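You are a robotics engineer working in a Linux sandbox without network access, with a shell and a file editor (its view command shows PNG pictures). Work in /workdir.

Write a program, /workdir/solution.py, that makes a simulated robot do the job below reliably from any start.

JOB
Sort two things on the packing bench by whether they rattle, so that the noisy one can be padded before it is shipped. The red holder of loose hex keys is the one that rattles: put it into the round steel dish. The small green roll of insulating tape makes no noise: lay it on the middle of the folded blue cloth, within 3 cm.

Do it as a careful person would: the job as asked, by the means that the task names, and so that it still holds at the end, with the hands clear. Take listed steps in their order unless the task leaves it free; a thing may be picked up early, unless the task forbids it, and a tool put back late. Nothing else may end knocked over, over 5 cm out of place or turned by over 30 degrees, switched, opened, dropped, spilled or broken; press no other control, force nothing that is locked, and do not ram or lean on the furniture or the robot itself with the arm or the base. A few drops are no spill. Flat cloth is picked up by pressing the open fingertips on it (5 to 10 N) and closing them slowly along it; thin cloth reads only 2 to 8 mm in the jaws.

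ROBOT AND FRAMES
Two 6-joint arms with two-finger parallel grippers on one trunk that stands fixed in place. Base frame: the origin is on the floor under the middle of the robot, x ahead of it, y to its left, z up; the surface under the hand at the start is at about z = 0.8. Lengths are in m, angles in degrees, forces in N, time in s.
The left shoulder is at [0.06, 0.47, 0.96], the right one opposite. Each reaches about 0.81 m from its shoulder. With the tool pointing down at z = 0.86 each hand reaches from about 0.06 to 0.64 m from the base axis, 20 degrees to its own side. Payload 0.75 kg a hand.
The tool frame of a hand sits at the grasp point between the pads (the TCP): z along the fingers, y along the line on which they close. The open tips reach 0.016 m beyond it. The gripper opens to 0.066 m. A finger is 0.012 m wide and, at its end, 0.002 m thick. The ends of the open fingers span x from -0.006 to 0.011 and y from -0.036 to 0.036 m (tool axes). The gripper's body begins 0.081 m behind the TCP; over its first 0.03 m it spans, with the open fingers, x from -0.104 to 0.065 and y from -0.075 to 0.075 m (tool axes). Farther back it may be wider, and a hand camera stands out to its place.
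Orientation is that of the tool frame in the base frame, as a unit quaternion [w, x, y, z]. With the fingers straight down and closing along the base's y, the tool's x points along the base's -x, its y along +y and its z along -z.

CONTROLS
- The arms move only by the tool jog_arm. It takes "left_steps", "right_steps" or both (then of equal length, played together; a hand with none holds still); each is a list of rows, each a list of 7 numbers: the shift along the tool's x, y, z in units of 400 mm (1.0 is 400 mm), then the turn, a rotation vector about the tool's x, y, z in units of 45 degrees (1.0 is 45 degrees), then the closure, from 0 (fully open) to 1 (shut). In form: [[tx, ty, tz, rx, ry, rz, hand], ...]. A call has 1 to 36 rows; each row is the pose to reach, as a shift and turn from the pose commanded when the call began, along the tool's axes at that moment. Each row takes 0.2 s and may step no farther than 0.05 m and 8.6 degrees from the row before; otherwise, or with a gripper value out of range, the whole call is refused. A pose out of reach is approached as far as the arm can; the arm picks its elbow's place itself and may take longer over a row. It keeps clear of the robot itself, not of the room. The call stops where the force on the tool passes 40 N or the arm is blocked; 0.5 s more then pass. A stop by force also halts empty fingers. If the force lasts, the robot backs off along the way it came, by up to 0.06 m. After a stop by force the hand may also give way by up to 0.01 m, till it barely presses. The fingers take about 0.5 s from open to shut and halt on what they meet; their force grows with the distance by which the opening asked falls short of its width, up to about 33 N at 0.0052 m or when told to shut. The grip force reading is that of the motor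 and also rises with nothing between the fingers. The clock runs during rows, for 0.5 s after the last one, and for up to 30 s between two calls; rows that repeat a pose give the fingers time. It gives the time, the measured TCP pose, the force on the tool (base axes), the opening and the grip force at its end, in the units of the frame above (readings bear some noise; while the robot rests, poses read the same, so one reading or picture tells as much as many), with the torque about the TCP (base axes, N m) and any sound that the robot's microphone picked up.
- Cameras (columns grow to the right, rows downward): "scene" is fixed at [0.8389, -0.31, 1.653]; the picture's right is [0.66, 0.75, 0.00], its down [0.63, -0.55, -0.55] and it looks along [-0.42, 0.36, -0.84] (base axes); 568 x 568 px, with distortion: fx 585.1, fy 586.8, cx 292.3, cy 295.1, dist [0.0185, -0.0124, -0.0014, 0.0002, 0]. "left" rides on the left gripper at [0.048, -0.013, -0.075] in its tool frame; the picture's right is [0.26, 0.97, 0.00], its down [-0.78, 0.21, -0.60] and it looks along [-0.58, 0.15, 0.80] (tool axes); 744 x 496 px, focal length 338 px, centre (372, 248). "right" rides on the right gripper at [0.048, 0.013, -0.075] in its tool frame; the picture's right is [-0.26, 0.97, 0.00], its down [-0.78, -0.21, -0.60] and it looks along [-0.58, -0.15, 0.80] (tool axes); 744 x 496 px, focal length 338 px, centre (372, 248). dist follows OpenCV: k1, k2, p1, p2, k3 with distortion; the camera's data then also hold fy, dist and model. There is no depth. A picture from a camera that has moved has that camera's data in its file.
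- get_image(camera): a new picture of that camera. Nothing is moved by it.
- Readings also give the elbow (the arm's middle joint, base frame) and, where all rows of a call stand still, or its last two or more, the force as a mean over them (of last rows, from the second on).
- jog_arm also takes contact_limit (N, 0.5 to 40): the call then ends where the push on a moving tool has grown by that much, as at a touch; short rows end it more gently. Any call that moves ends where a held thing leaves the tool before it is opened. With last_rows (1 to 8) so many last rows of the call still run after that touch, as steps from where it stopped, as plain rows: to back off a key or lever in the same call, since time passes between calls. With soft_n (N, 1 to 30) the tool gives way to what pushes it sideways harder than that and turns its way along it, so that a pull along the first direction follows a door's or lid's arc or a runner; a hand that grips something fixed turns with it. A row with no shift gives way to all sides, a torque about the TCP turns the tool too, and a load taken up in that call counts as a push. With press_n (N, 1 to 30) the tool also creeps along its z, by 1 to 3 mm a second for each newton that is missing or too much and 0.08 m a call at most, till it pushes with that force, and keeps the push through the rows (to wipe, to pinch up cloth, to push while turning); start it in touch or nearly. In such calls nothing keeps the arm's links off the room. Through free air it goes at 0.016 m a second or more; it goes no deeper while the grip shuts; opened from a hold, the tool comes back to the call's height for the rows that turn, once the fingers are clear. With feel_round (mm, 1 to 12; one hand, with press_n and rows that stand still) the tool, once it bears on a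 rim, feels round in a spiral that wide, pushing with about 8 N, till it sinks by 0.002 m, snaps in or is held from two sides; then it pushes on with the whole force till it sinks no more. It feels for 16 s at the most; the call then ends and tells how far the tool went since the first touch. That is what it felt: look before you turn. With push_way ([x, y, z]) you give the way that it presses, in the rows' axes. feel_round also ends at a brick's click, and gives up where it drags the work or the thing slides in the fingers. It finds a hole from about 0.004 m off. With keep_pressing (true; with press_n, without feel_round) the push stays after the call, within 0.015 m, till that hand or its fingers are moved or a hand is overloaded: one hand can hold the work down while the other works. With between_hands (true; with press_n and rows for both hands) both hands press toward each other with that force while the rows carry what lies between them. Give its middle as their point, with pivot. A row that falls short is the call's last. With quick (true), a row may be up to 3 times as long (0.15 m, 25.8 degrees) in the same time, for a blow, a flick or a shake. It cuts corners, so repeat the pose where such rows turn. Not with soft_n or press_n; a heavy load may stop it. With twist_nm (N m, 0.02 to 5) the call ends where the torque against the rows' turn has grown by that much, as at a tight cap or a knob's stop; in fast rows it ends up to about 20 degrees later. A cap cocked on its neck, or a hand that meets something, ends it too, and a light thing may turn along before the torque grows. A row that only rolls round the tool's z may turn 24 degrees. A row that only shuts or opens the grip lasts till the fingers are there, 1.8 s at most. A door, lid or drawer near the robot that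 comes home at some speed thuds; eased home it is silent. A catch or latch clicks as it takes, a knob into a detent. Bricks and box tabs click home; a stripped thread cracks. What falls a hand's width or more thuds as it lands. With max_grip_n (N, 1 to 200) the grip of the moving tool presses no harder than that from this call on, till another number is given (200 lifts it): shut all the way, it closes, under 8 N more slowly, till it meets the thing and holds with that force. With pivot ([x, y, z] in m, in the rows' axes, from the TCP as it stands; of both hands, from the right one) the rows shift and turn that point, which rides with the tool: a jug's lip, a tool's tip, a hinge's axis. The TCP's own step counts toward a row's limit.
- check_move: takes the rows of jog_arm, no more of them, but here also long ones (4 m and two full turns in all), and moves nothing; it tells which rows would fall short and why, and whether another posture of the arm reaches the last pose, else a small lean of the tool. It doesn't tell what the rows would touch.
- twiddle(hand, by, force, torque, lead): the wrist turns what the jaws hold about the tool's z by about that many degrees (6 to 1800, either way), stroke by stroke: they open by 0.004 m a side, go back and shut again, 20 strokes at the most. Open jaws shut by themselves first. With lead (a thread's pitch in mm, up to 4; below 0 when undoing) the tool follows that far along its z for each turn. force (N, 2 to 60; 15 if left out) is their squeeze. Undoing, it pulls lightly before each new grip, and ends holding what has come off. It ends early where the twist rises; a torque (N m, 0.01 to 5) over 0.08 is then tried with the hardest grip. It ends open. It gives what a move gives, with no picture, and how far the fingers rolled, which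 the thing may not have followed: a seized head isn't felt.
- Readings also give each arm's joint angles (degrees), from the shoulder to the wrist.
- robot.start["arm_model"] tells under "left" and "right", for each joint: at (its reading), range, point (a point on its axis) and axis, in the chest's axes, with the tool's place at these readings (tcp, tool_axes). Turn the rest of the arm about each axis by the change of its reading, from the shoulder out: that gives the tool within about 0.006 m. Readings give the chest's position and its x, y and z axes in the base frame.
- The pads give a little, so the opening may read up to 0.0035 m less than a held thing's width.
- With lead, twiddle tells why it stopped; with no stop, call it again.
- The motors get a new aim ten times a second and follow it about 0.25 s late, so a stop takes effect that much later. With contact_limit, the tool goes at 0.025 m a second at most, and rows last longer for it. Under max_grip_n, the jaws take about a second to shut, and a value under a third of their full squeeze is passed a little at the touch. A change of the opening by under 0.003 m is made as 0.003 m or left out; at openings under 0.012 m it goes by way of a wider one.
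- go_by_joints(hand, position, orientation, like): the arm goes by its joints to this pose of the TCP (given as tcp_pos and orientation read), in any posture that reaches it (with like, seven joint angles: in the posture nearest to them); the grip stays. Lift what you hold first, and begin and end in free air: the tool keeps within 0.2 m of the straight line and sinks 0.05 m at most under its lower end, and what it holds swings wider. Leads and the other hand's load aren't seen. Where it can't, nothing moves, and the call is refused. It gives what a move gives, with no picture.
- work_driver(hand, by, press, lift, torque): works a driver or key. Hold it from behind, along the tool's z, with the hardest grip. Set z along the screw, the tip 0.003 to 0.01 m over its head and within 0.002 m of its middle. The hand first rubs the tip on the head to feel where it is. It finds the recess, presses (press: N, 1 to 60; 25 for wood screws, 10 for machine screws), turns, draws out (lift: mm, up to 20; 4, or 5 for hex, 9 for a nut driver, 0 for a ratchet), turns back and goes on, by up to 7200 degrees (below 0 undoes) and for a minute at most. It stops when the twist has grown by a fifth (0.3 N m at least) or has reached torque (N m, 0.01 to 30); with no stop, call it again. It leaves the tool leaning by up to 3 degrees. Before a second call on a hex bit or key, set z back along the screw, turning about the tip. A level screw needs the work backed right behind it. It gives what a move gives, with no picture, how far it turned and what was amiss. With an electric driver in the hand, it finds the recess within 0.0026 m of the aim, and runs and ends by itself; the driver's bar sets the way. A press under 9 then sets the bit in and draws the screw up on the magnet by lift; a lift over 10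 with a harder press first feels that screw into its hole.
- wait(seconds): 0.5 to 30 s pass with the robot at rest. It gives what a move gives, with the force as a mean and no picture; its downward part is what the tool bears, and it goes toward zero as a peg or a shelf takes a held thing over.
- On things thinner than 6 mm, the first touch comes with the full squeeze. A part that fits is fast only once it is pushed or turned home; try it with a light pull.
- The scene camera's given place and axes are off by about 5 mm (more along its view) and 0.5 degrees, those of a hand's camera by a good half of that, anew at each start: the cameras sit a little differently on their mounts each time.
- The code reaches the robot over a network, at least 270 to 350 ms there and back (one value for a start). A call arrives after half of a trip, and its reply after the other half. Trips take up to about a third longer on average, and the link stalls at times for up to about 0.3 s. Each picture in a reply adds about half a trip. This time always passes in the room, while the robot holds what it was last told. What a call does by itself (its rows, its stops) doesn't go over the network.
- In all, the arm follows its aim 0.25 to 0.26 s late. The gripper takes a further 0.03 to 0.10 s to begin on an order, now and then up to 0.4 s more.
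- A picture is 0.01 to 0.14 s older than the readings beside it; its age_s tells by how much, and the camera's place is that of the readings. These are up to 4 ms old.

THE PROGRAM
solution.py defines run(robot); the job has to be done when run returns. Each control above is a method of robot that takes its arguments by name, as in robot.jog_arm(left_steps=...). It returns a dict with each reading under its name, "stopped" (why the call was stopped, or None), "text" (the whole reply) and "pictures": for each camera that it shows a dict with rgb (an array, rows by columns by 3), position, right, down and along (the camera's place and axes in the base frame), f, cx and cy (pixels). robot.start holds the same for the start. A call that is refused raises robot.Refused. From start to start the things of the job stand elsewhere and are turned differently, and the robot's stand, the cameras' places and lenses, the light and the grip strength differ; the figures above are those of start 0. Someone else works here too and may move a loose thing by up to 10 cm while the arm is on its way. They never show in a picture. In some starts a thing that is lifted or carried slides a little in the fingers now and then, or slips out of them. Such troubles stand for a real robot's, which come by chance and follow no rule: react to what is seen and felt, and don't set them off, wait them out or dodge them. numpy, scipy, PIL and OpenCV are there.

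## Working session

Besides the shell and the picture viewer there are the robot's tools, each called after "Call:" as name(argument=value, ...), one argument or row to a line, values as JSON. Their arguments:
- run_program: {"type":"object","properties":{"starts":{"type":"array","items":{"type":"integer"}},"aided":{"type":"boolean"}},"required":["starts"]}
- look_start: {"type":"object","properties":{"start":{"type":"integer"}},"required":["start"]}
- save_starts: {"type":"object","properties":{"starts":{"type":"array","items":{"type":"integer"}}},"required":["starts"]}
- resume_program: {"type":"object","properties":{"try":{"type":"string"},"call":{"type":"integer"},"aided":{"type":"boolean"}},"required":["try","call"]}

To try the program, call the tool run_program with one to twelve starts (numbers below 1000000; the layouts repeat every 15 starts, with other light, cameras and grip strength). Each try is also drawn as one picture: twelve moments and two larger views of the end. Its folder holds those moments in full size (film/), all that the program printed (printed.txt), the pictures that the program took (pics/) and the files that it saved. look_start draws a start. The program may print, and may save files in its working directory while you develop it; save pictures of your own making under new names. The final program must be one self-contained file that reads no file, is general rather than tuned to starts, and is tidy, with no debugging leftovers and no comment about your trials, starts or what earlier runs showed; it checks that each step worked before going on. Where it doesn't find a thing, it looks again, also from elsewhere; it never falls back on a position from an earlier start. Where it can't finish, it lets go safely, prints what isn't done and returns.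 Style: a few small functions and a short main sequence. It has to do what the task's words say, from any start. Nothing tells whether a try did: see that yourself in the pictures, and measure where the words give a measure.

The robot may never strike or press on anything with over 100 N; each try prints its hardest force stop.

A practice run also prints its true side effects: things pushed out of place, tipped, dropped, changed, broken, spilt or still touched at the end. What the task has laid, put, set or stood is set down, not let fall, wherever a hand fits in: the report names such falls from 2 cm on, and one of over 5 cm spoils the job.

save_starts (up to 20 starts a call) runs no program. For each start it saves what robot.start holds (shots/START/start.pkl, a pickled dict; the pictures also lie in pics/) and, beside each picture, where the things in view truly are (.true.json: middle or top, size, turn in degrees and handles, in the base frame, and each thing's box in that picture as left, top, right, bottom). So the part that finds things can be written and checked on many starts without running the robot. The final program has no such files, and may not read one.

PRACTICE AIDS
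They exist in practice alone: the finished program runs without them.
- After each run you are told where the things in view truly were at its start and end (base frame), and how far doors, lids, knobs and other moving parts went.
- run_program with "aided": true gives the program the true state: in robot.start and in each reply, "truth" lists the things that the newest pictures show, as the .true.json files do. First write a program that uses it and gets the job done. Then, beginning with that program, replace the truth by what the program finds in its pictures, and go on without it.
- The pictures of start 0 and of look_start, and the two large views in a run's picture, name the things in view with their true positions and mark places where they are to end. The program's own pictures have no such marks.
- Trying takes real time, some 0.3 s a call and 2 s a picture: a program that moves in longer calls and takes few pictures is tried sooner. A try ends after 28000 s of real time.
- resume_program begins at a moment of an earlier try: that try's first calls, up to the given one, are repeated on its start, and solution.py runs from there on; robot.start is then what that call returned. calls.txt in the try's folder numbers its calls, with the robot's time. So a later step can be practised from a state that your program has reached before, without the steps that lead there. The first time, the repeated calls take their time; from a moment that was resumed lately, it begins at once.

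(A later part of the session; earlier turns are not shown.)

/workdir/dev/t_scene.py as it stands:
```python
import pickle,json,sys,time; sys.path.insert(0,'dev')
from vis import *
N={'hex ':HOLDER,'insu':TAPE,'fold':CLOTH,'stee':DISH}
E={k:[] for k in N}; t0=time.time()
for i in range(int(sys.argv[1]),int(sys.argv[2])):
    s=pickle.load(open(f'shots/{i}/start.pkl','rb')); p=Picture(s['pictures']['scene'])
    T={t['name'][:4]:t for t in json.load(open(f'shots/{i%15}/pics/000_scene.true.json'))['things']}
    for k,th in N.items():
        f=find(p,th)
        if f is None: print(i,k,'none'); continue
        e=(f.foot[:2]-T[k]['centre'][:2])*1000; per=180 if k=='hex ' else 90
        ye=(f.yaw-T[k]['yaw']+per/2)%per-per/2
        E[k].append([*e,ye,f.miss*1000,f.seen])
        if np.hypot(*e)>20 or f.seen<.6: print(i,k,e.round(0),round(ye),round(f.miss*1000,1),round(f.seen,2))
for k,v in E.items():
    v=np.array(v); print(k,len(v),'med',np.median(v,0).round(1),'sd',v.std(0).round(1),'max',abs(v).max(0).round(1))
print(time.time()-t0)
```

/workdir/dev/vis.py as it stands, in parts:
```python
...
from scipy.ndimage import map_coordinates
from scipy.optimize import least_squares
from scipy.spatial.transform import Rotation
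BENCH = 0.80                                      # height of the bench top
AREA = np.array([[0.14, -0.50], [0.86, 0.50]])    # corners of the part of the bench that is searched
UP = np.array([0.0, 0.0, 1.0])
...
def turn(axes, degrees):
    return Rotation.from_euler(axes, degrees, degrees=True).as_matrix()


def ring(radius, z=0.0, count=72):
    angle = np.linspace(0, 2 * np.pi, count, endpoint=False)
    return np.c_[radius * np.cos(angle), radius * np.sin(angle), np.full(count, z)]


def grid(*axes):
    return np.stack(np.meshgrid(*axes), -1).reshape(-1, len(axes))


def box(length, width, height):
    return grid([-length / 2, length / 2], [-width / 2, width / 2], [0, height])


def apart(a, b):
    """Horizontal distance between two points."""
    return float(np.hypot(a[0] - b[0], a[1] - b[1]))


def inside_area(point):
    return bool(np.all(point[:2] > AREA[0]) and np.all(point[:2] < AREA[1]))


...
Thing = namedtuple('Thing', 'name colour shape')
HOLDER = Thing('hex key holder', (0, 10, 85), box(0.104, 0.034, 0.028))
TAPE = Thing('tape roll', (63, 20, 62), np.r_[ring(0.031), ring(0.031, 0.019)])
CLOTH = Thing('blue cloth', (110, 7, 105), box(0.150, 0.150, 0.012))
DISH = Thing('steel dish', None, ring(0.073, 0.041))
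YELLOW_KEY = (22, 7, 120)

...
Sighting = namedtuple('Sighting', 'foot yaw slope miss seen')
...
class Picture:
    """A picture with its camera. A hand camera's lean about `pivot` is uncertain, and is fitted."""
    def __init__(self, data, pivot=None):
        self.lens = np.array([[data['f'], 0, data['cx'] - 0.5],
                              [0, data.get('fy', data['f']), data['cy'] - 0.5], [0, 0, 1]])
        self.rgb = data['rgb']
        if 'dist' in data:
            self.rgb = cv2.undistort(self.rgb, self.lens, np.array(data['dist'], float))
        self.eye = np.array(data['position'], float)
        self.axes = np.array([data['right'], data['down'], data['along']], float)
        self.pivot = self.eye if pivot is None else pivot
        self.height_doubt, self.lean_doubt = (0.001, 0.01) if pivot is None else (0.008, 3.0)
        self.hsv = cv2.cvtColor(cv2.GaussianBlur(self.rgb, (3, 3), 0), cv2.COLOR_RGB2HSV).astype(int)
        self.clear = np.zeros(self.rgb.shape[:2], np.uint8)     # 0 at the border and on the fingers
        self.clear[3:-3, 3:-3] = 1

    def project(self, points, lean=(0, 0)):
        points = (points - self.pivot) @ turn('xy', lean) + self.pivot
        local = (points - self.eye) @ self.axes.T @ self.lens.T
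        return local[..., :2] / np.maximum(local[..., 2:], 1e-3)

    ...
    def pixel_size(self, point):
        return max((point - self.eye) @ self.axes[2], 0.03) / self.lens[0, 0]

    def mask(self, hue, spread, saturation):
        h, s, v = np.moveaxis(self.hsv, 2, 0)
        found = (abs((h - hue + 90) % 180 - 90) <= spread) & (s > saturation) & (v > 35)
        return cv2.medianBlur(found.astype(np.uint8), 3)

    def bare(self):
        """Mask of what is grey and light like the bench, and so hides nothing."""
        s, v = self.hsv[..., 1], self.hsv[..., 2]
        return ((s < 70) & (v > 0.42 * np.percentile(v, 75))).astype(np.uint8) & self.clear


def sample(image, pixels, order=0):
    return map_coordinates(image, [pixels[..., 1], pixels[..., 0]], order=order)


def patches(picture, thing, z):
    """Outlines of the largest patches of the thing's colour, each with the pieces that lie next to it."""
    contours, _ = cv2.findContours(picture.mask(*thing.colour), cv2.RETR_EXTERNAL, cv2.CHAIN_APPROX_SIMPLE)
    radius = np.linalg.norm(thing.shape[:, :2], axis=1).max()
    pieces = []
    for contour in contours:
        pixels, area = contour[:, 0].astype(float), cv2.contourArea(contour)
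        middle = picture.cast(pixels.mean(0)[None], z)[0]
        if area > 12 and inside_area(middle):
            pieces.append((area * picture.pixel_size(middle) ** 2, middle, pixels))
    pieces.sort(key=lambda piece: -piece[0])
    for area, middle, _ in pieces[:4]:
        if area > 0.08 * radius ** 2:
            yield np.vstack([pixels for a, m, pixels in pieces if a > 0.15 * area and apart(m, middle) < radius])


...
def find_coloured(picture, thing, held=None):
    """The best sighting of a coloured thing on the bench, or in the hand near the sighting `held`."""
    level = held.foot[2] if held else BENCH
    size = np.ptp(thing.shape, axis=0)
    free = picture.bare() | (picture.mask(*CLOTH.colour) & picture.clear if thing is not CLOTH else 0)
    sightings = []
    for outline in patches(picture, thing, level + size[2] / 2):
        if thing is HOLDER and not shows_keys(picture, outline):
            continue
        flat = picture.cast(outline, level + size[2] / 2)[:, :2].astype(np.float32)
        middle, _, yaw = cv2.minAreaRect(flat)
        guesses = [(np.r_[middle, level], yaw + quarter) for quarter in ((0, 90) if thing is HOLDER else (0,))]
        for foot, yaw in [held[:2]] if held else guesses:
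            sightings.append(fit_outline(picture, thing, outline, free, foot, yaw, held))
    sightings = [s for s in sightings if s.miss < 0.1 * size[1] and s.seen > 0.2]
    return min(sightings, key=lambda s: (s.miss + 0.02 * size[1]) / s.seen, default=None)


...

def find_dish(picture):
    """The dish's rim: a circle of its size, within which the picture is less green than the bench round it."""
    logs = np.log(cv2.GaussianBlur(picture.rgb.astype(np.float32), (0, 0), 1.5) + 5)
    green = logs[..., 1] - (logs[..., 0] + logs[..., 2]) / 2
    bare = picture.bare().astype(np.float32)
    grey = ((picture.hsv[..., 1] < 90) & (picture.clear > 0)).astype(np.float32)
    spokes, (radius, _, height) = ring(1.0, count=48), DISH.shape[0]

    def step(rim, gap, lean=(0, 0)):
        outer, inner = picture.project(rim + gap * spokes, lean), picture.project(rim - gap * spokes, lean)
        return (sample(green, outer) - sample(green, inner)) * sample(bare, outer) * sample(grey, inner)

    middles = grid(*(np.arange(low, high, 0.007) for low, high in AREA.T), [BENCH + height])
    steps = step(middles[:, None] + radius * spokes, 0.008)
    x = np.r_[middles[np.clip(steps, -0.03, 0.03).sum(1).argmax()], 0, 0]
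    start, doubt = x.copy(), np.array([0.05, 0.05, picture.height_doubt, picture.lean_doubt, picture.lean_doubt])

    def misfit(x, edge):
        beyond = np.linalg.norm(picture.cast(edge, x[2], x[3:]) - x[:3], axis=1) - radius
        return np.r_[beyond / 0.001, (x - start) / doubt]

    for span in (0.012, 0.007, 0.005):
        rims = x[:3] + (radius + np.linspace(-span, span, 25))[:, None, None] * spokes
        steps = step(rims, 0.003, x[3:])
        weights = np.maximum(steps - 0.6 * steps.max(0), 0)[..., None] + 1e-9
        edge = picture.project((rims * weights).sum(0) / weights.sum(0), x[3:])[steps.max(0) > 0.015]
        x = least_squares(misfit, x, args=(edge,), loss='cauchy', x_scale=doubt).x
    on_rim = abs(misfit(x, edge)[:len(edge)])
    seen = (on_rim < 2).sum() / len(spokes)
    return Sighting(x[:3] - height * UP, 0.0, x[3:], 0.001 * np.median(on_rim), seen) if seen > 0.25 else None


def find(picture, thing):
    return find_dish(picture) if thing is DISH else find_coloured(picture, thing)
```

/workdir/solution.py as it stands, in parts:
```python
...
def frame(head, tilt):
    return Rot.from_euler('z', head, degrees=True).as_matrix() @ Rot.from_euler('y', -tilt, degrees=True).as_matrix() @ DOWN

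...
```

View /tmp/m.png

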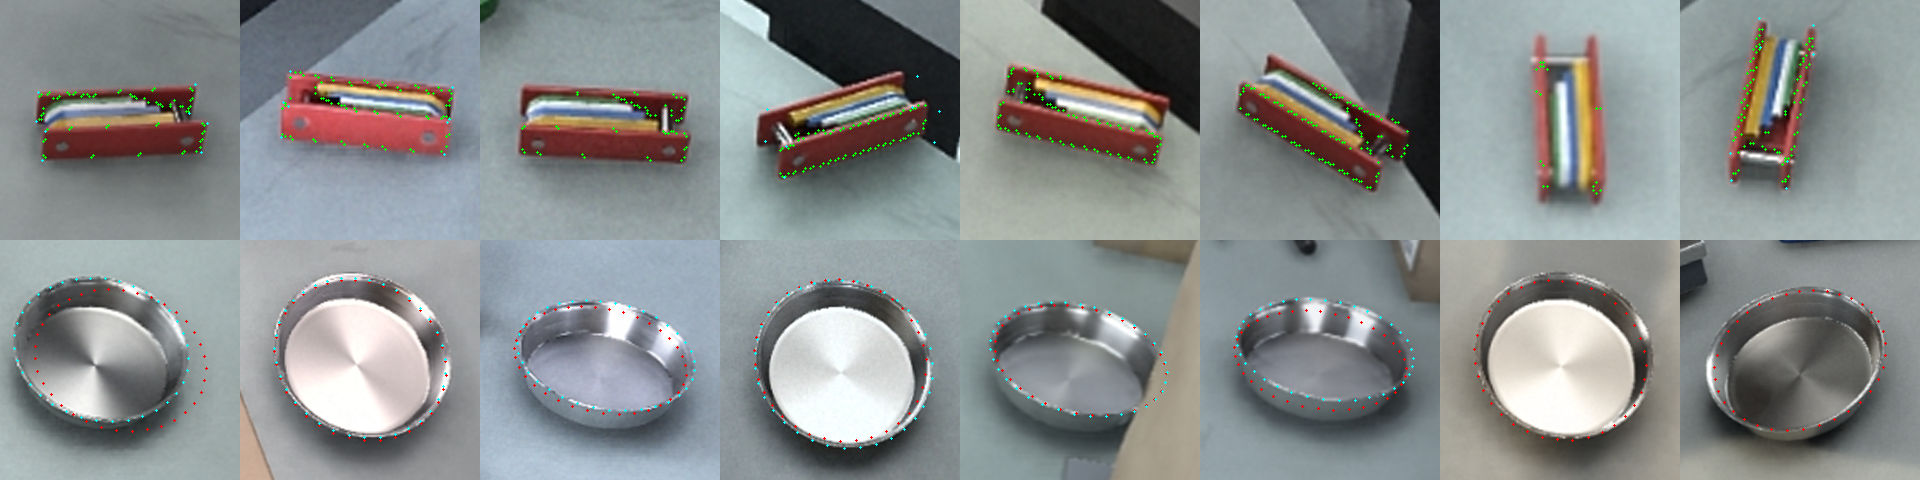

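```bash
cd /workdir; python3 - <<'EOF'
import re
s=open('dev/vis.py').read()
s=s.replace("(0, 10, 85), box(0.104, 0.034, 0.028)","(0, 9, 62), box(0.104, 0.034, 0.028)")
s=s.replace("YELLOW_KEY = (22, 7, 120)","YELLOW_KEY = (20, 9, 90)")
s=s.replace("ring(0.073, 0.041)","ring(0.0745, 0.041)")
s=s.replace("""        found = (abs((h - hue + 90) % 180 - 90) <= spread) & (s > saturation) & (v > 35)
        return cv2.medianBlur(found.astype(np.uint8), 3)""","""        return ((abs((h - hue + 90) % 180 - 90) <= spread) & (s > saturation) & (s * v > 4500)).astype(np.uint8)""")
s=s.replace("""        if area > 12 and inside_area(middle):
            pieces.append((area * picture.pixel_size(middle) ** 2, middle, pixels))
""","""        scale = picture.pixel_size(middle)
        key = thing is not HOLDER and min(cv2.minAreaRect(contour)[1]) * scale < 0.009
        if area > 6 and 1e-5 < area * scale ** 2 < 4 * radius ** 2 and inside_area(middle) and not key:
            pieces.append((area * scale ** 2, middle, pixels))
""")
s=s.replace("if a > 0.15 * area and apart(m, middle) < radius]","if apart(m, middle) < radius]").replace("for a, m, pixels in pieces","for _, m, pixels in pieces")
s=s.replace("if area > 0.08 * radius ** 2:","if area > 0.04 * radius ** 2:")
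s=s.replace("s.miss < 0.1 * size[1]","s.miss < 0.08 * size[0]")
s=s.replace("(0.001, 0.01) if pivot","(0.0002, 0.01) if pivot")
s=s.replace("    start, doubt = x.copy(),","    DBG[:] = [x.copy(), np.clip(steps, -0.03, 0.03).sum(1).max()]\n    start, doubt = x.copy(),")
s+="\nDBG=[]\n"
open('dev/vis.py','w').write(s)
t=open('dev/t_scene.py').read()
t=t.replace("print(i,k,'none')","print(i,k,'none',DBG if k=='stee' else '',T[k]['centre'])").replace("if np.hypot(*e)>20","if np.hypot(*e)>25")
open('dev/t_scene.py','w').write(t)
EOF
python3 dev/t_scene.py 0 60
```

```text
1 stee [-3.  3.] 42 1.5 0.5
4 stee none [array([0.693, 0.13 , 0.841, 0.   , 0.   ]), np.float32(0.6173942)] [0.688, 0.132, 0.821]
5 hex  [0. 4.] 1 0.6 0.52
7 stee [-1. -6.] -33 1.2 0.44
20 hex  [ 2. 18.] 0 0.8 0.54
20 stee [4. 9.] 26 1.0 0.4
22 stee [-3.  0.] -33 0.6 0.42
26 stee none [array([0.672, 0.207, 0.841, 0.   , 0.   ]), np.float32(0.5563916)] [0.679, 0.201, 0.821]
29 stee [-8. -5.] 7 0.8 0.52
36 stee [-10.   7.] -22 1.1 0.58
40 hex  [-15. -20.] 0 0.8 0.71
40 insu [-12. -23.] -39 0.3 1.0
40 fold [-18. -31.] 2 2.5 1.0
48 stee [-2. -1.] 28 0.8 0.56
49 stee none [array([0.7  , 0.13 , 0.841, 0.   , 0.   ]), np.float32(0.5750526)] [0.688, 0.132, 0.821]
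50 hex  [-3.  5.] 0 1.2 0.52
58 stee none [array([ 0.665, -0.5  ,  0.841,  0.   ,  0.   ]), np.float32(0.47870502)] [0.715, 0.172, 0.821]
hex  60 med [-1.9  1.5  0.6  1.1  1. ] sd [6.9 6.9 0.8 0.4 0.1] max [20.2 19.9  2.8  2.6  1. ]
insu 60 med [-1.5  0.7 -5.5  0.5  1. ] sd [ 6.8  7.2 25.4  0.6  0.1] max [19.6 22.7 43.4  4.5  1. ]
fold 60 med [-1.4  0.1 -0.   2.   1. ] sd [7.3 8.6 1.  1.  0. ] max [18.4 30.6  2.9  9.5  1. ]
stee 56 med [ -1.1   1.5 -12.5   0.8   0.7] sd [ 6.2  6.3 27.9  0.2  0.1] max [18.3 18.6 43.   1.5  0.9]
81.46437501907349
```

```bash
cd /workdir; python3 - <<'EOF'
s=open('dev/vis.py').read()
a=s.index("def find_dish"); b=s.index("def find(picture")
s=s[:a]+'''def find_dish(picture):
    """The dish's rim: a round edge of its size, within which the picture is less green than the bench."""
    logs = np.log(cv2.GaussianBlur(picture.rgb.astype(np.float32), (0, 0), 1.2) + 5)
    green = cv2.GaussianBlur(logs[..., 1] - (logs[..., 0] + logs[..., 2]) / 2, (0, 0), 1.2)
    grey = ((picture.hsv[..., 1] < 75) & (picture.clear > 0)).astype(np.float32)
    spokes, (radius, _, height) = ring(1.0), DISH.shape[0]

    def likeness(middle, gap, lean=(0, 0), order=1):
        outer, inner = (picture.project(middle + (radius + way) * spokes, lean) for way in (gap, -gap))
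        tint, light = (sample(image, outer, order) - sample(image, inner, order) for image in (green, logs[..., 1]))
        shown = sample(grey, outer, order) * sample(grey, inner, order)
        return shown * (np.clip(tint / 0.03, -1, 1) + np.clip(abs(light) / 0.2, 0, 1) - 0.4), shown

    middles = grid(*(np.arange(low, high, 0.008) for low, high in AREA.T), [BENCH + height])
    scores = likeness(middles[:, None], 0.007, order=0)[0].mean(1)
    x = np.r_[middles[scores.argmax()], 0, 0]
    start, doubt = x, np.array([0.02, 0.02, picture.height_doubt, picture.lean_doubt, picture.lean_doubt])
    for gap in (0.006, 0.003):
        x = climb(lambda x: likeness(x[:3], gap, x[3:])[0].mean() - 0.01 * np.sum(((x - start) / doubt) ** 2),
                  x, np.minimum(doubt / 2, [gap, gap, gap, 2, 2]))
    score, shown = likeness(x[:3], 0.003, x[3:])
    DBG[:] = [score.mean().round(2), shown.mean().round(2), scores.max().round(2), scores[np.linalg.norm(middles-x[:3],axis=1)>.05].max().round(2)]
    if score.mean() < 0.2:
        return None
    return Sighting(x[:3] - height * UP, 0.0, x[3:], 0.0, np.mean(score > 0.3))


def climb(score, start, steps):
    simplex = np.vstack([np.zeros(len(start)), np.eye(len(start))])
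    options = dict(initial_simplex=simplex, xatol=0.03, fatol=1.0, maxfev=400)
    return start + steps * minimize(lambda x: -score(start + steps * x), simplex[0], method='Nelder-Mead', options=options).x


'''+s[b:]
s=s.replace("import least_squares","import least_squares, minimize")
s=s.replace("""    for contour in contours:
        pixels, area = contour[:, 0].astype(float), cv2.contourArea(contour)
""","""    for contour in sorted(contours, key=cv2.contourArea)[-60:]:
        pixels, area = contour[:, 0].astype(float), cv2.contourArea(contour)
""")
open('dev/vis.py','w').write(s)
EOF
cat > dev/t_dish.py <<'EOF'
import pickle,json,sys,time; sys.path.insert(0,'dev')
from vis import *
for cam in ('scene','left','right'):
  o=[];t0=time.time()
  for i in range(60):
    s=pickle.load(open(f'shots/{i}/start.pkl','rb')); p=Picture(s['pictures'][cam],None if cam=='scene' else np.array(s[cam+'_tcp_pos']))
    T={t['name'][:4]:t for t in json.load(open(f'shots/{i%15}/pics/000_scene.true.json'))['things']}
    f=find(p,DISH)
    e=(f.foot-[*T['stee']['centre'][:2],.8])*1000 if f else np.full(3,np.nan)
    o.append([*e,*DBG,f.seen if f else np.nan])
    if (cam!='right' and (not f or DBG[0]<.5)) or (cam=='right' and f): print(cam,i,np.round(o[-1],2))
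  o=np.array(o); print(cam,'med',np.nanmedian(o,0).round(2),'sd',np.nanstd(o,0).round(2),'max',np.nanmax(abs(o),0).round(2),time.time()-t0)
EOF
python3 dev/t_dish.py
```

```text
scene 20 [2.56 8.19 0.   0.48 1.   0.74 0.56 0.62]
scene 22 [-3.86 -0.2   0.    0.4   1.    0.64  0.57  0.51]
scene med [-0.1   1.78  0.01  1.2   1.    1.42  0.48  0.99] sd [6.02 6.   0.01 0.23 0.08 0.22 0.11 0.11] max [18.26 16.54  0.03  1.44  1.    1.5   0.78  1.  ] 37.674724102020264
left med [ 1.86 -1.04 -1.4   1.22  1.    1.37  0.52  0.97] sd [ 8.48 10.8   3.9   0.16  0.    0.18  0.1   0.06] max [27.07 31.09  9.34  1.39  1.    1.52  0.92  1.  ] 49.37000322341919
right 0 [ 129.55 -473.9     1.27    0.6     0.95    0.74    0.54    0.71]
right 1 [ 0.97  9.44 -2.08  0.46  1.    0.69  0.59  0.51]
right 2 [  62.64 -453.15   -0.68    0.46    0.99    0.73    0.58    0.69]
right 3 [-3.3340e+01 -5.6903e+02  9.5000e-01  3.8000e-01  9.0000e-01  5.7000e-01
  4.7000e-01  4.9000e-01]
right 4 [   1.01 -212.6     2.09    0.28    1.      0.6     0.57    0.36]
right 5 [  43.15 -316.54    4.67    0.39    1.      0.67    0.61    0.4 ]
right 6 [ 1.2012e+02 -4.1992e+02 -5.0000e-02  4.7000e-01  1.0000e+00  7.5000e-01
  6.8000e-01  6.5000e-01]
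right 7 [ 4.3370e+01 -4.0211e+02  2.2000e-01  4.2000e-01  1.0000e+00  7.1000e-01
  6.2000e-01  5.6000e-01]
right 8 [ 215.18 -331.76   -1.17    0.47    1.      0.69    0.68    0.62]
right 9 [ 147.38 -115.58   -1.8     0.23    1.      0.53    0.48    0.35]
right 10 [ -63.21 -439.55    4.64    0.46    1.      0.7     0.54    0.57]
right 11 [-5.4620e+01 -4.4434e+02 -2.6000e-01  4.6000e-01  1.0000e+00  7.0000e-01
  6.1000e-01  5.7000e-01]
right 12 [  53.49 -338.25   12.01    0.43    1.      0.65    0.64    0.47]
right 13 [ 1.790e+00 -4.466e+02 -3.480e+00  2.700e-01  1.000e+00  5.900e-01
  5.400e-01  4.600e-01]
right 14 [  69.66 -488.68    3.22    0.59    1.      0.78    0.6     0.76]
right 15 [-9.8150e+01 -6.3915e+02  3.7900e+00  2.7000e-01  9.8000e-01  4.9000e-01
  4.8000e-01  3.8000e-01]
right 16 [ 9.3090e+01 -3.2395e+02 -4.0800e+00  3.2000e-01  1.0000e+00  6.0000e-01
  5.4000e-01  6.1000e-01]
right 17 [ 7.3100e+01 -4.4948e+02  8.7000e-01  4.1000e-01  1.0000e+00  7.2000e-01
  6.1000e-01  5.3000e-01]
right 18 [ 172.76 -412.47    0.45    0.55    1.      0.84    0.63    0.75]
right 19 [-11.14   3.97  -2.33   0.56   1.     0.71   0.66   0.5 ]
right 20 [  75.22 -411.58    1.83    0.48    1.      0.77    0.71    0.6 ]
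right 21 [ 1.2300e+02 -4.1863e+02  8.0000e-02  5.6000e-01  1.0000e+00  7.7000e-01
  6.1000e-01  7.1000e-01]
right 22 [  43.83 -398.62   -1.19    0.48    1.      0.67    0.6     0.6 ]
right 23 [ 212.38 -433.41   -9.21    0.45    0.94    0.58    0.57    0.6 ]
right 24 [ 1.4750e+02 -5.0572e+02  3.8600e+00  4.4000e-01  1.0000e+00  6.7000e-01
  5.0000e-01  6.1000e-01]
right 25 [ -78.48 -430.26    1.7     0.52    1.      0.73    0.55    0.72]
right 26 [-6.5230e+01 -5.0148e+02 -4.2000e-01  3.8000e-01  1.0000e+00  7.2000e-01
  7.2000e-01  4.7000e-01]
right 27 [  69.57 -343.49   10.24    0.38    1.      0.66    0.64    0.53]
right 28 [ 1.5720e+01 -5.1706e+02  5.1300e+00  4.8000e-01  9.0000e-01  5.8000e-01
  5.7000e-01  6.0000e-01]
right 29 [ 6.8520e+01 -4.9721e+02  1.7500e+00  4.7000e-01  1.0000e+00  6.8000e-01
  6.0000e-01  6.4000e-01]
right 30 [ 1.4188e+02 -4.8641e+02  1.2100e+00  4.6000e-01  8.9000e-01  6.4000e-01
  5.4000e-01  6.2000e-01]
right 31 [-3.3   6.41 -2.24  0.44  1.    0.7   0.65  0.56]
right 32 [ 7.3160e+01 -5.7018e+02 -2.3800e+00  5.3000e-01  1.0000e+00  6.8000e-01
  6.6000e-01  6.9000e-01]
right 33 [ 159.65 -406.33   -2.61    0.43    1.      0.59    0.59    0.61]
right 34 [-19.57   4.46  -6.82   0.48   1.     0.72   0.72   0.53]
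right 35 [  80.96 -409.86    1.03    0.48    1.      0.69    0.62    0.62]
right 37 [  46.45 -401.3     1.1     0.58    1.      0.76    0.57    0.75]
right 38 [ 194.79 -343.64    3.03    0.43    1.      0.68    0.57    0.5 ]
right 39 [ 1.3994e+02 -5.0991e+02  1.3000e+00  4.6000e-01  1.0000e+00  6.9000e-01
  5.8000e-01  5.8000e-01]
right 40 [ -69.4  -425.43    3.47    0.52    1.      0.75    0.56    0.71]
right 41 [-4.7280e+01 -4.4702e+02  1.2700e+00  3.7000e-01  1.0000e+00  6.4000e-01
  6.3000e-01  4.9000e-01]
right 42 [ 1.9820e+01 -5.3085e+02  3.9000e-01  4.0000e-01  9.2000e-01  5.4000e-01
  5.0000e-01  5.8000e-01]
right 43 [  -8.83 -360.43    2.26    0.4     0.82    0.55    0.54    0.56]
right 44 [ 6.055e+01 -4.859e+02 -2.000e-01  5.200e-01  1.000e+00  7.800e-01
  6.200e-01  6.800e-01]
right 45 [ 1.4932e+02 -5.0030e+02  9.7000e-01  3.8000e-01  1.0000e+00  7.2000e-01
  5.7000e-01  5.8000e-01]
right 46 [ 118.99 -441.61    4.44    0.48    1.      0.74    0.67    0.68]
right 47 [ 6.9870e+01 -4.6801e+02 -3.3000e-01  4.1000e-01  8.2000e-01  6.0000e-01
  4.7000e-01  4.7000e-01]
right 48 [ 1.8338e+02 -4.0792e+02  7.6000e-01  3.7000e-01  1.0000e+00  5.9000e-01
  5.6000e-01  6.0000e-01]
right 49 [-2.1650e+01 -3.9927e+02 -2.1000e+00  3.4000e-01  1.0000e+00  6.5000e-01
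  5.6000e-01  5.7000e-01]
right 50 [ 8.6570e+01 -4.1422e+02 -1.0400e+00  3.5000e-01  1.0000e+00  7.3000e-01
  5.9000e-01  4.6000e-01]
right 51 [ 122.71 -422.13   -5.55    0.47    1.      0.69    0.65    0.61]
right 52 [  44.95 -410.17    2.28    0.49    1.      0.81    0.65    0.57]
right 53 [ 208.75 -425.68    4.18    0.52    1.      0.68    0.65    0.68]
right 54 [ 1.3651e+02 -5.1112e+02  1.7600e+00  4.2000e-01  9.9000e-01  6.9000e-01
  6.9000e-01  5.7000e-01]
right 55 [-7.5160e+01 -4.3174e+02 -3.0000e-01  4.7000e-01  1.0000e+00  7.8000e-01
  6.0000e-01  6.9000e-01]
right 56 [ -52.47 -439.55   -4.31    0.47    1.      0.7     0.54    0.64]
right 57 [  67.87 -343.11   13.02    0.38    1.      0.69    0.69    0.53]
right 58 [   0.46 -365.84    1.77    0.42    1.      0.65    0.61    0.53]
right 59 [ 6.126e+01 -4.897e+02  1.840e+00  3.900e-01  1.000e+00  6.800e-01
  5.800e-01  5.700e-01]
right med [  62.64 -425.43    0.95    0.45    1.      0.69    0.59    0.58] sd [8.1540e+01 1.3553e+02 3.7700e+00 8.0000e-02 4.0000e-02 8.0000e-02
 6.0000e-02 1.0000e-01] max [2.1518e+02 6.3915e+02 1.3020e+01 6.0000e-01 1.0000e+00 8.4000e-01
 7.2000e-01 7.6000e-01] 26.33966636657715
```

```bash
cd /workdir; python3 - <<'EOF'
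s=open('dev/vis.py').read()
a=s.index("def find_dish"); b=s.index("def climb")
s=s[:a]+'''def find_dish(picture):
    """The dish's rim: a round edge of its size, within which the picture is less green than the bench."""
    logs = np.log(cv2.GaussianBlur(picture.rgb.astype(np.float32), (0, 0), 1.2) + 5)
    green = cv2.GaussianBlur(logs[..., 1] - (logs[..., 0] + logs[..., 2]) / 2, (0, 0), 1.2)
    grey = (picture.hsv[..., 1] < 75) & (picture.clear > 0)
    bench = grey & (abs(green - np.percentile(green[picture.bare() > 0], 65)) < 0.035)
    grey, bench = grey.astype(np.float32), bench.astype(np.float32)
    spokes, (radius, _, height) = ring(1.0), DISH.shape[0]

    def likeness(middle, gap, lean=(0, 0), order=1):
        outer, inner = (picture.project(middle + (radius + way) * spokes, lean) for way in (gap, -gap))
        tint, light = (sample(image, outer, order) - sample(image, inner, order) for image in (green, logs[..., 1]))
        shown = sample(bench, outer, order) * sample(grey, inner, order)
        return shown * (np.clip(tint / 0.03, -1, 1) + np.clip(abs(light) / 0.2, 0, 1) - 0.4), shown

    middles = grid(*(np.arange(low, high, 0.008) for low, high in AREA.T), [BENCH + height])
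    scores = likeness(middles[:, None], 0.007, order=0)[0].mean(1)
    x = np.r_[middles[scores.argmax()], 0, 0]
    start, doubt = x, np.array([0.02, 0.02, picture.height_doubt, picture.lean_doubt, picture.lean_doubt])
    for gap in (0.006, 0.003):
        x = climb(lambda x: likeness(x[:3], gap, x[3:])[0].mean() - 0.01 * np.sum(((x - start) / doubt) ** 2),
                  x, np.minimum(doubt / 2, [gap, gap, gap, 2, 2]))
    score, shown = likeness(x[:3], 0.003, x[3:])
    DBG[:] = [score.mean().round(2), shown.mean().round(2), (score.sum()/max(1,shown.sum())).round(2)]
    if score.mean() < 0.3 or score.sum() < 0.75 * shown.sum():
        return None
    return Sighting(x[:3] - height * UP, 0.0, x[3:], 0.0, shown.mean())


'''+s[b:]
s=s.replace("\nDBG=[]\n","")
open('dev/vis.py','w').write(s+"\nDBG=[]\n")
EOF
cat > dev/act.py <<'EOF'


# ---------------------------------------------------------------- the hands

PAD = np.array([0.003, 0.0, 0.006])     # middle of the fingertips' pads, in tool axes
WRIST = 0.206                           # from the pads back to the wrist
REACH = 0.596                           # from the shoulder to the wrist, the elbow still a little bent
OPEN = 0.066
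DOWN = np.diag([-1.0, 1.0, -1.0])
# Outline of a fingertip as the hand's camera sees it, in tool axes, with y counted from the pad's face.
FINGERTIP = np.array([[0.0155, 0.019, -0.02], [0.0096, -0.0004, 0.0153],
                      [-0.0003, -0.0007, 0.0146], [-0.0132, 0.0029, -0.02]])
FINGER = np.r_[FINGERTIP, [[0.02, 0.04, -0.035], [-0.03, 0.003, -0.06], [-0.03, 0.06, -0.06], [0.012, 0.06, -0.05]]]


def attitude(heading, tilt, roll=0.0):
    """Tool axes for fingers that point down, raised by `tilt` toward the compass direction `heading`."""
    return turn('ZYX', [heading, -tilt, roll]) @ DOWN


class Hand:
    """One arm with its gripper and camera. Its points are those of the pads, in the base frame."""

    def __init__(self, robot, readings, side):
        self.robot, self.readings, self.side = robot, readings, side
        self.sign = 1 if side == 'left' else -1
        self.shoulder = np.array([0.06, 0.47 * self.sign, 0.96])
        self.opening = OPEN
        self.mount = np.zeros(3)
        self.mount = self.mount_error(self.picture(robot.start['pictures'][side]))

    @property
    def axes(self):
        w, x, y, z = self.readings[self.side + '_orientation']
        return Rotation.from_quat([x, y, z, w]).as_matrix()

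    @property
    def tcp(self):
        return np.array(self.readings[self.side + '_tcp_pos'])

    @property
    def point(self):
        return self.tcp + self.axes @ PAD

    @property
    def angles(self):
        return Rotation.from_matrix(self.axes @ DOWN).as_euler('ZYX', degrees=True) * [1, -1, 1]

    @property
    def width(self):
        return self.readings[self.side + '_gripper_width']

    def outward(self, point):
        return np.degrees(np.arctan2(point[1] - self.shoulder[1], point[0] - self.shoulder[0]))

    def reaches(self, point, heading, tilt):
        return np.linalg.norm(point - WRIST * attitude(heading, tilt)[:, 2] - self.shoulder) < REACH

    def fingers(self, shape):
        """The points `shape` of both fingers."""
        return [self.tcp + ((shape + [0, self.width / 2, 0]) * [1, side, 1]) @ self.axes.T for side in (1, -1)]

    def picture(self, data):
        picture = Picture(data, self.point)
        picture.eye += self.axes @ self.mount
        for finger in self.fingers(FINGER):
            hull = cv2.convexHull(picture.project(finger).astype(np.int32))
            cv2.fillConvexPoly(picture.clear, hull, 0)
            cv2.polylines(picture.clear, [hull], True, 0, 9)
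        return picture

    def look(self):
        return self.picture(self.robot.get_image(camera=self.side)['pictures'][self.side])

    def mount_error(self, picture):
        """How far the camera sits off its given place, from where its picture shows the fingertips."""
        light = np.log(cv2.GaussianBlur(picture.hsv[..., 2].astype(np.float32), (0, 0), 1.0) + 5)
        points, normals = [], []
        for finger in self.fingers(FINGERTIP):
            pixels = picture.project(finger)
            for a, b, share in ((1, 0, 0.5), (1, 2, 0.9), (2, 3, 0.5)):
                normal = (pixels[b] - pixels[a])[::-1] * [1, -1]
                normal *= np.sign(normal @ (pixels[a] - pixels.mean(0))) / np.linalg.norm(normal)
                points += [finger[a] + part * (finger[b] - finger[a]) for part in np.linspace(0.1, share, 10)]
                normals += [normal] * 10
        points, normals = np.array(points), np.array(normals)

        def contrast(shift, gap):
            pixels = picture.project(points - shift @ self.axes.T)
            outside, inside = (sample(light, pixels + way * normals, 1) for way in (gap, -gap))
            return np.clip(outside - inside, -0.3, 0.9).mean(-1)

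        shifts = grid(*[np.arange(-0.009, 0.0091, 0.001)] * 3)
        best = shifts[contrast(shifts[:, None], 3.0).argmax()]
        return climb(lambda shift: contrast(shift, 1.5), best, np.full(3, 0.0007))

    def jog(self, rows, **options):
        reply = self.robot.jog_arm(**{self.side + '_steps': np.array(rows, float).tolist()}, **options)
        self.readings.update(reply)
        return not reply['stopped']

    def move(self, point, heading=None, tilt=None, step=0.03, **options):
        """Go along a straight line; without a heading the hand keeps its attitude. False if it was stopped."""
        start, angles, tcp, axes = self.point, self.angles, self.tcp, self.axes
        swing = np.zeros(3) if heading is None else [heading, tilt, 0] - angles
        count = int(np.clip(max(np.linalg.norm(point - start) / step, np.linalg.norm(swing) / 6) + 1, 1, 35))
        rows = []
        for part in np.r_[np.arange(1, count + 1) / count, 1]:
            turned = attitude(*(angles + part * swing))
            shift = axes.T @ (start + part * (point - start) - turned @ PAD - tcp)
            spin = Rotation.from_matrix(axes.T @ turned).as_rotvec(degrees=True)
            rows.append([*shift / 0.4, *spin / 45, 1 - self.opening / OPEN])
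        return self.jog(rows, **options)

    def settle(self, point, heading=None, tilt=None, within=0.003, **options):
        """Move, and make up for what the joints' friction has held back."""
        for _ in range(4):
            if not self.move(point, heading, tilt, **options):
                return False
            if np.linalg.norm(point - self.point) < within:
                break
        return True

    def set_jaws(self, opening, rows=3):
        openings = np.linspace(self.width, opening, rows + 1)[1:].clip(0, OPEN)
        self.opening = opening
        self.jog([[0] * 6 + [1 - value / OPEN] for value in [*openings, opening, opening]])

    def rise(self, height):
        if self.point[2] < height - 0.01:
            self.settle(np.r_[self.point[:2], height], within=0.01)

    def park(self):
        self.rise(BENCH + 0.12)
        spot = np.array([0.29, 0.40 * self.sign, BENCH + 0.24])
        if np.linalg.norm(spot - self.point) > 0.04:
            self.move(spot, self.outward(spot), 0, step=0.04)
EOF
cat > dev/exp.py <<'EOF'

def tilt_for(hand, poses):
    for tilt in range(0, 46, 2):
        if all(hand.reaches(p + lift * UP - back * attitude(h, tilt)[:, 2], h, tilt) for p, h, lift, back in poses):
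            return tilt

def run(robot):
    R = dict(robot.start)
    L, Rr = Hand(robot, R, 'left'), Hand(robot, R, 'right')
    print('mount', L.mount * 1000, Rr.mount * 1000)
    Rr.park()
    for hand, thing, goal in ((L, HOLDER, DISH), (Rr, TAPE, CLOTH)):
        sc = Picture(robot.get_image(camera='scene')['pictures']['scene'])
        s, g = find(sc, thing), find(sc, goal)
        def grasp(s):
            out = hand.outward(s.foot)
            if thing is HOLDER:
                h = out + (s.yaw - out + 90) % 180 - 90; off = np.array([-0.01, 0, 0.016])
            else:
                h = out; off = np.array([0, -0.023 * hand.sign, 0.014])
            return s.foot + turn('z', h) @ off, h, off
        p, h, off = grasp(s); gh = hand.outward(g.foot); q = g.foot + turn('z', gh) @ off
        tilt = tilt_for(hand, [(p, h, 0, 0), (p, h, 0, 0.11), (q, gh, 0.07, 0)])
        print('tilt', tilt, 'heading', h, hand.outward(p))
        hand.opening = OPEN if thing is HOLDER else 0.037
        back = 0.11
        for k in range(8):
            hand.settle(p - back * attitude(h, tilt)[:, 2], h, tilt, within=0.004)
            s2 = find(hand.look(), thing); show('look', s2)
            if s2 is None:
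                back = 0.18; continue
            p2, h, off = grasp(s2); d = np.linalg.norm(p2 - p); p = p2
            if back == 0.04 and d < 0.004: break
            back = 0.04 if d < 0.03 else 0.11
        hand.settle(p, step=0.01, contact_limit=8)
        show('bottom', find(hand.look(), thing))
        hand.set_jaws(0)
        hand.rise(BENCH + 0.09)
        held = Sighting(hand.point - turn('z', h) @ off, h, None, 0, 0)
        show('exp', held); show('held', find_coloured(hand.look(), thing, held))
        for bk, up in ((0.12, 0.1), (0.05, 0.1), (0, 0.07), (0, 0.04)):
            hand.settle(q + up * UP - bk * turn('z', gh)[:, 0], gh, tilt, within=0.005)
            pic = hand.look(); g2 = find(pic, goal); show('goal', g2); print(DBG)
            held = Sighting(hand.point - turn('z', gh) @ off, gh, None, 0, 0)
            show('exp', held); show('held', find_coloured(pic, thing, held))
        robot.get_image(camera='scene')
        for k in range(3):
            if not hand.move(q - 0.005 * UP, step=0.008, contact_limit=5): break
        hand.look()
        hand.set_jaws(hand.width + 0.018)
        hand.move(hand.point - 0.07 * hand.axes[:, 2])
        hand.opening = OPEN
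        hand.move(hand.point - 0.12 * hand.axes[:, 2]); pic = hand.look(); show('end', find(pic, thing)); show('endgoal', find(pic, goal))
        hand.park()
EOF
cat > dev/dbg.py <<'EOF'


# ---- development instrumentation
import pickle
np.set_printoptions(suppress=True, linewidth=200)
LOG = []
def show(tag, s):
    print('  ', tag, None if s is None else (np.round(s.foot * 1000).tolist(), round(float(s.yaw)), None if s.slope is None else np.round(s.slope, 1).tolist(), round(float(s.miss) * 1000, 1), round(float(s.seen), 2)))
_move, _jaws, _run = Hand.move, Hand.set_jaws, run
def move(self, point, heading=None, tilt=None, **k):
    d = np.linalg.norm(point - self.point); t0 = self.readings['time_s']
    ok = _move(self, point, heading, tilt, **k); r = self.readings
    print(f"{r['time_s']:.0f} {self.side[0]} d{d*1000:.0f} dt{r['time_s']-t0:.1f} at", np.round(self.point * 1000).astype(int), 'err', np.round((self.point - point) * 1000).astype(int), np.round(self.angles).astype(int), 'q', np.round(r[self.side + '_joint angles']).astype(int)[[0, 1, 3, 4, 5, 6]], 'F', np.round(r[self.side + '_ft_force']).astype(int), f'w{self.width*1000:.1f}', r['stopped'] or '', r.get('sound', ''))
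    return ok
def jaws(self, *a, **k):
    _jaws(self, *a, **k); print('   jaws', a, self.width, self.readings[self.side + '_gripper_force'], np.round(self.point * 1000), self.readings['stopped'] or '')
Hand.move, Hand.set_jaws = move, jaws
class Spy:
    def __init__(self, robot): self.r = robot; self.start = robot.start; self.last = robot.start; self.n = 0
    def __getattr__(self, name):
        def call(**k):
            r = getattr(self.r, name)(**k); self.n += 1
            if name == 'get_image':
                LOG.append((self.n, k['camera'], {a: b for a, b in self.last.items() if a not in ('pictures', 'text')}, {a: b for a, b in r['pictures'][k['camera']].items() if a != 'rgb'}, r.get('truth')))
                print('  pic', len(LOG) - 1, k['camera'], 'call', self.n, ' '.join(f"{t['name'][:4]}{t['centre']}{t.get('yaw')}" for t in r.get('truth') or [] if t['name'][:4] in ('hex ', 'insu', 'stee', 'fold')))
            elif 'time_s' in r:
                self.last = r
                extra = [l for l in r['text'].split('\n') if not l.startswith(('time_s', 'left', 'right', 'chest'))]
                if extra: print('   TEXT', extra)
            return r
        return call
def run(robot):
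    try:
        _run(Spy(robot))
    finally:
        pickle.dump(LOG, open('log.pkl', 'wb'))
EOF
cat dev/vis.py dev/act.py dev/exp.py dev/dbg.py > solution.py
cat > dev/t_mount.py <<'EOF'
import pickle,sys,time; sys.path.insert(0,'.')
from solution import *
class R: pass
o=[];t0=time.time()
for i in range(60):
    r=R(); r.start=pickle.load(open(f'shots/{i}/start.pkl','rb'))
    for k in('left','right'): o.append(Hand(r,r.start,k).mount*1000)
o=np.array(o); print(o.mean(0),o.std(0),abs(o).max(0),time.time()-t0)
EOF
python3 dev/t_mount.py
```

```text
[ 0.0248563  -0.14340478  0.6219239 ] [2.28904674 1.90498484 2.86863705] [5.8149051  4.80881199 7.39995973] 12.991499662399292
```

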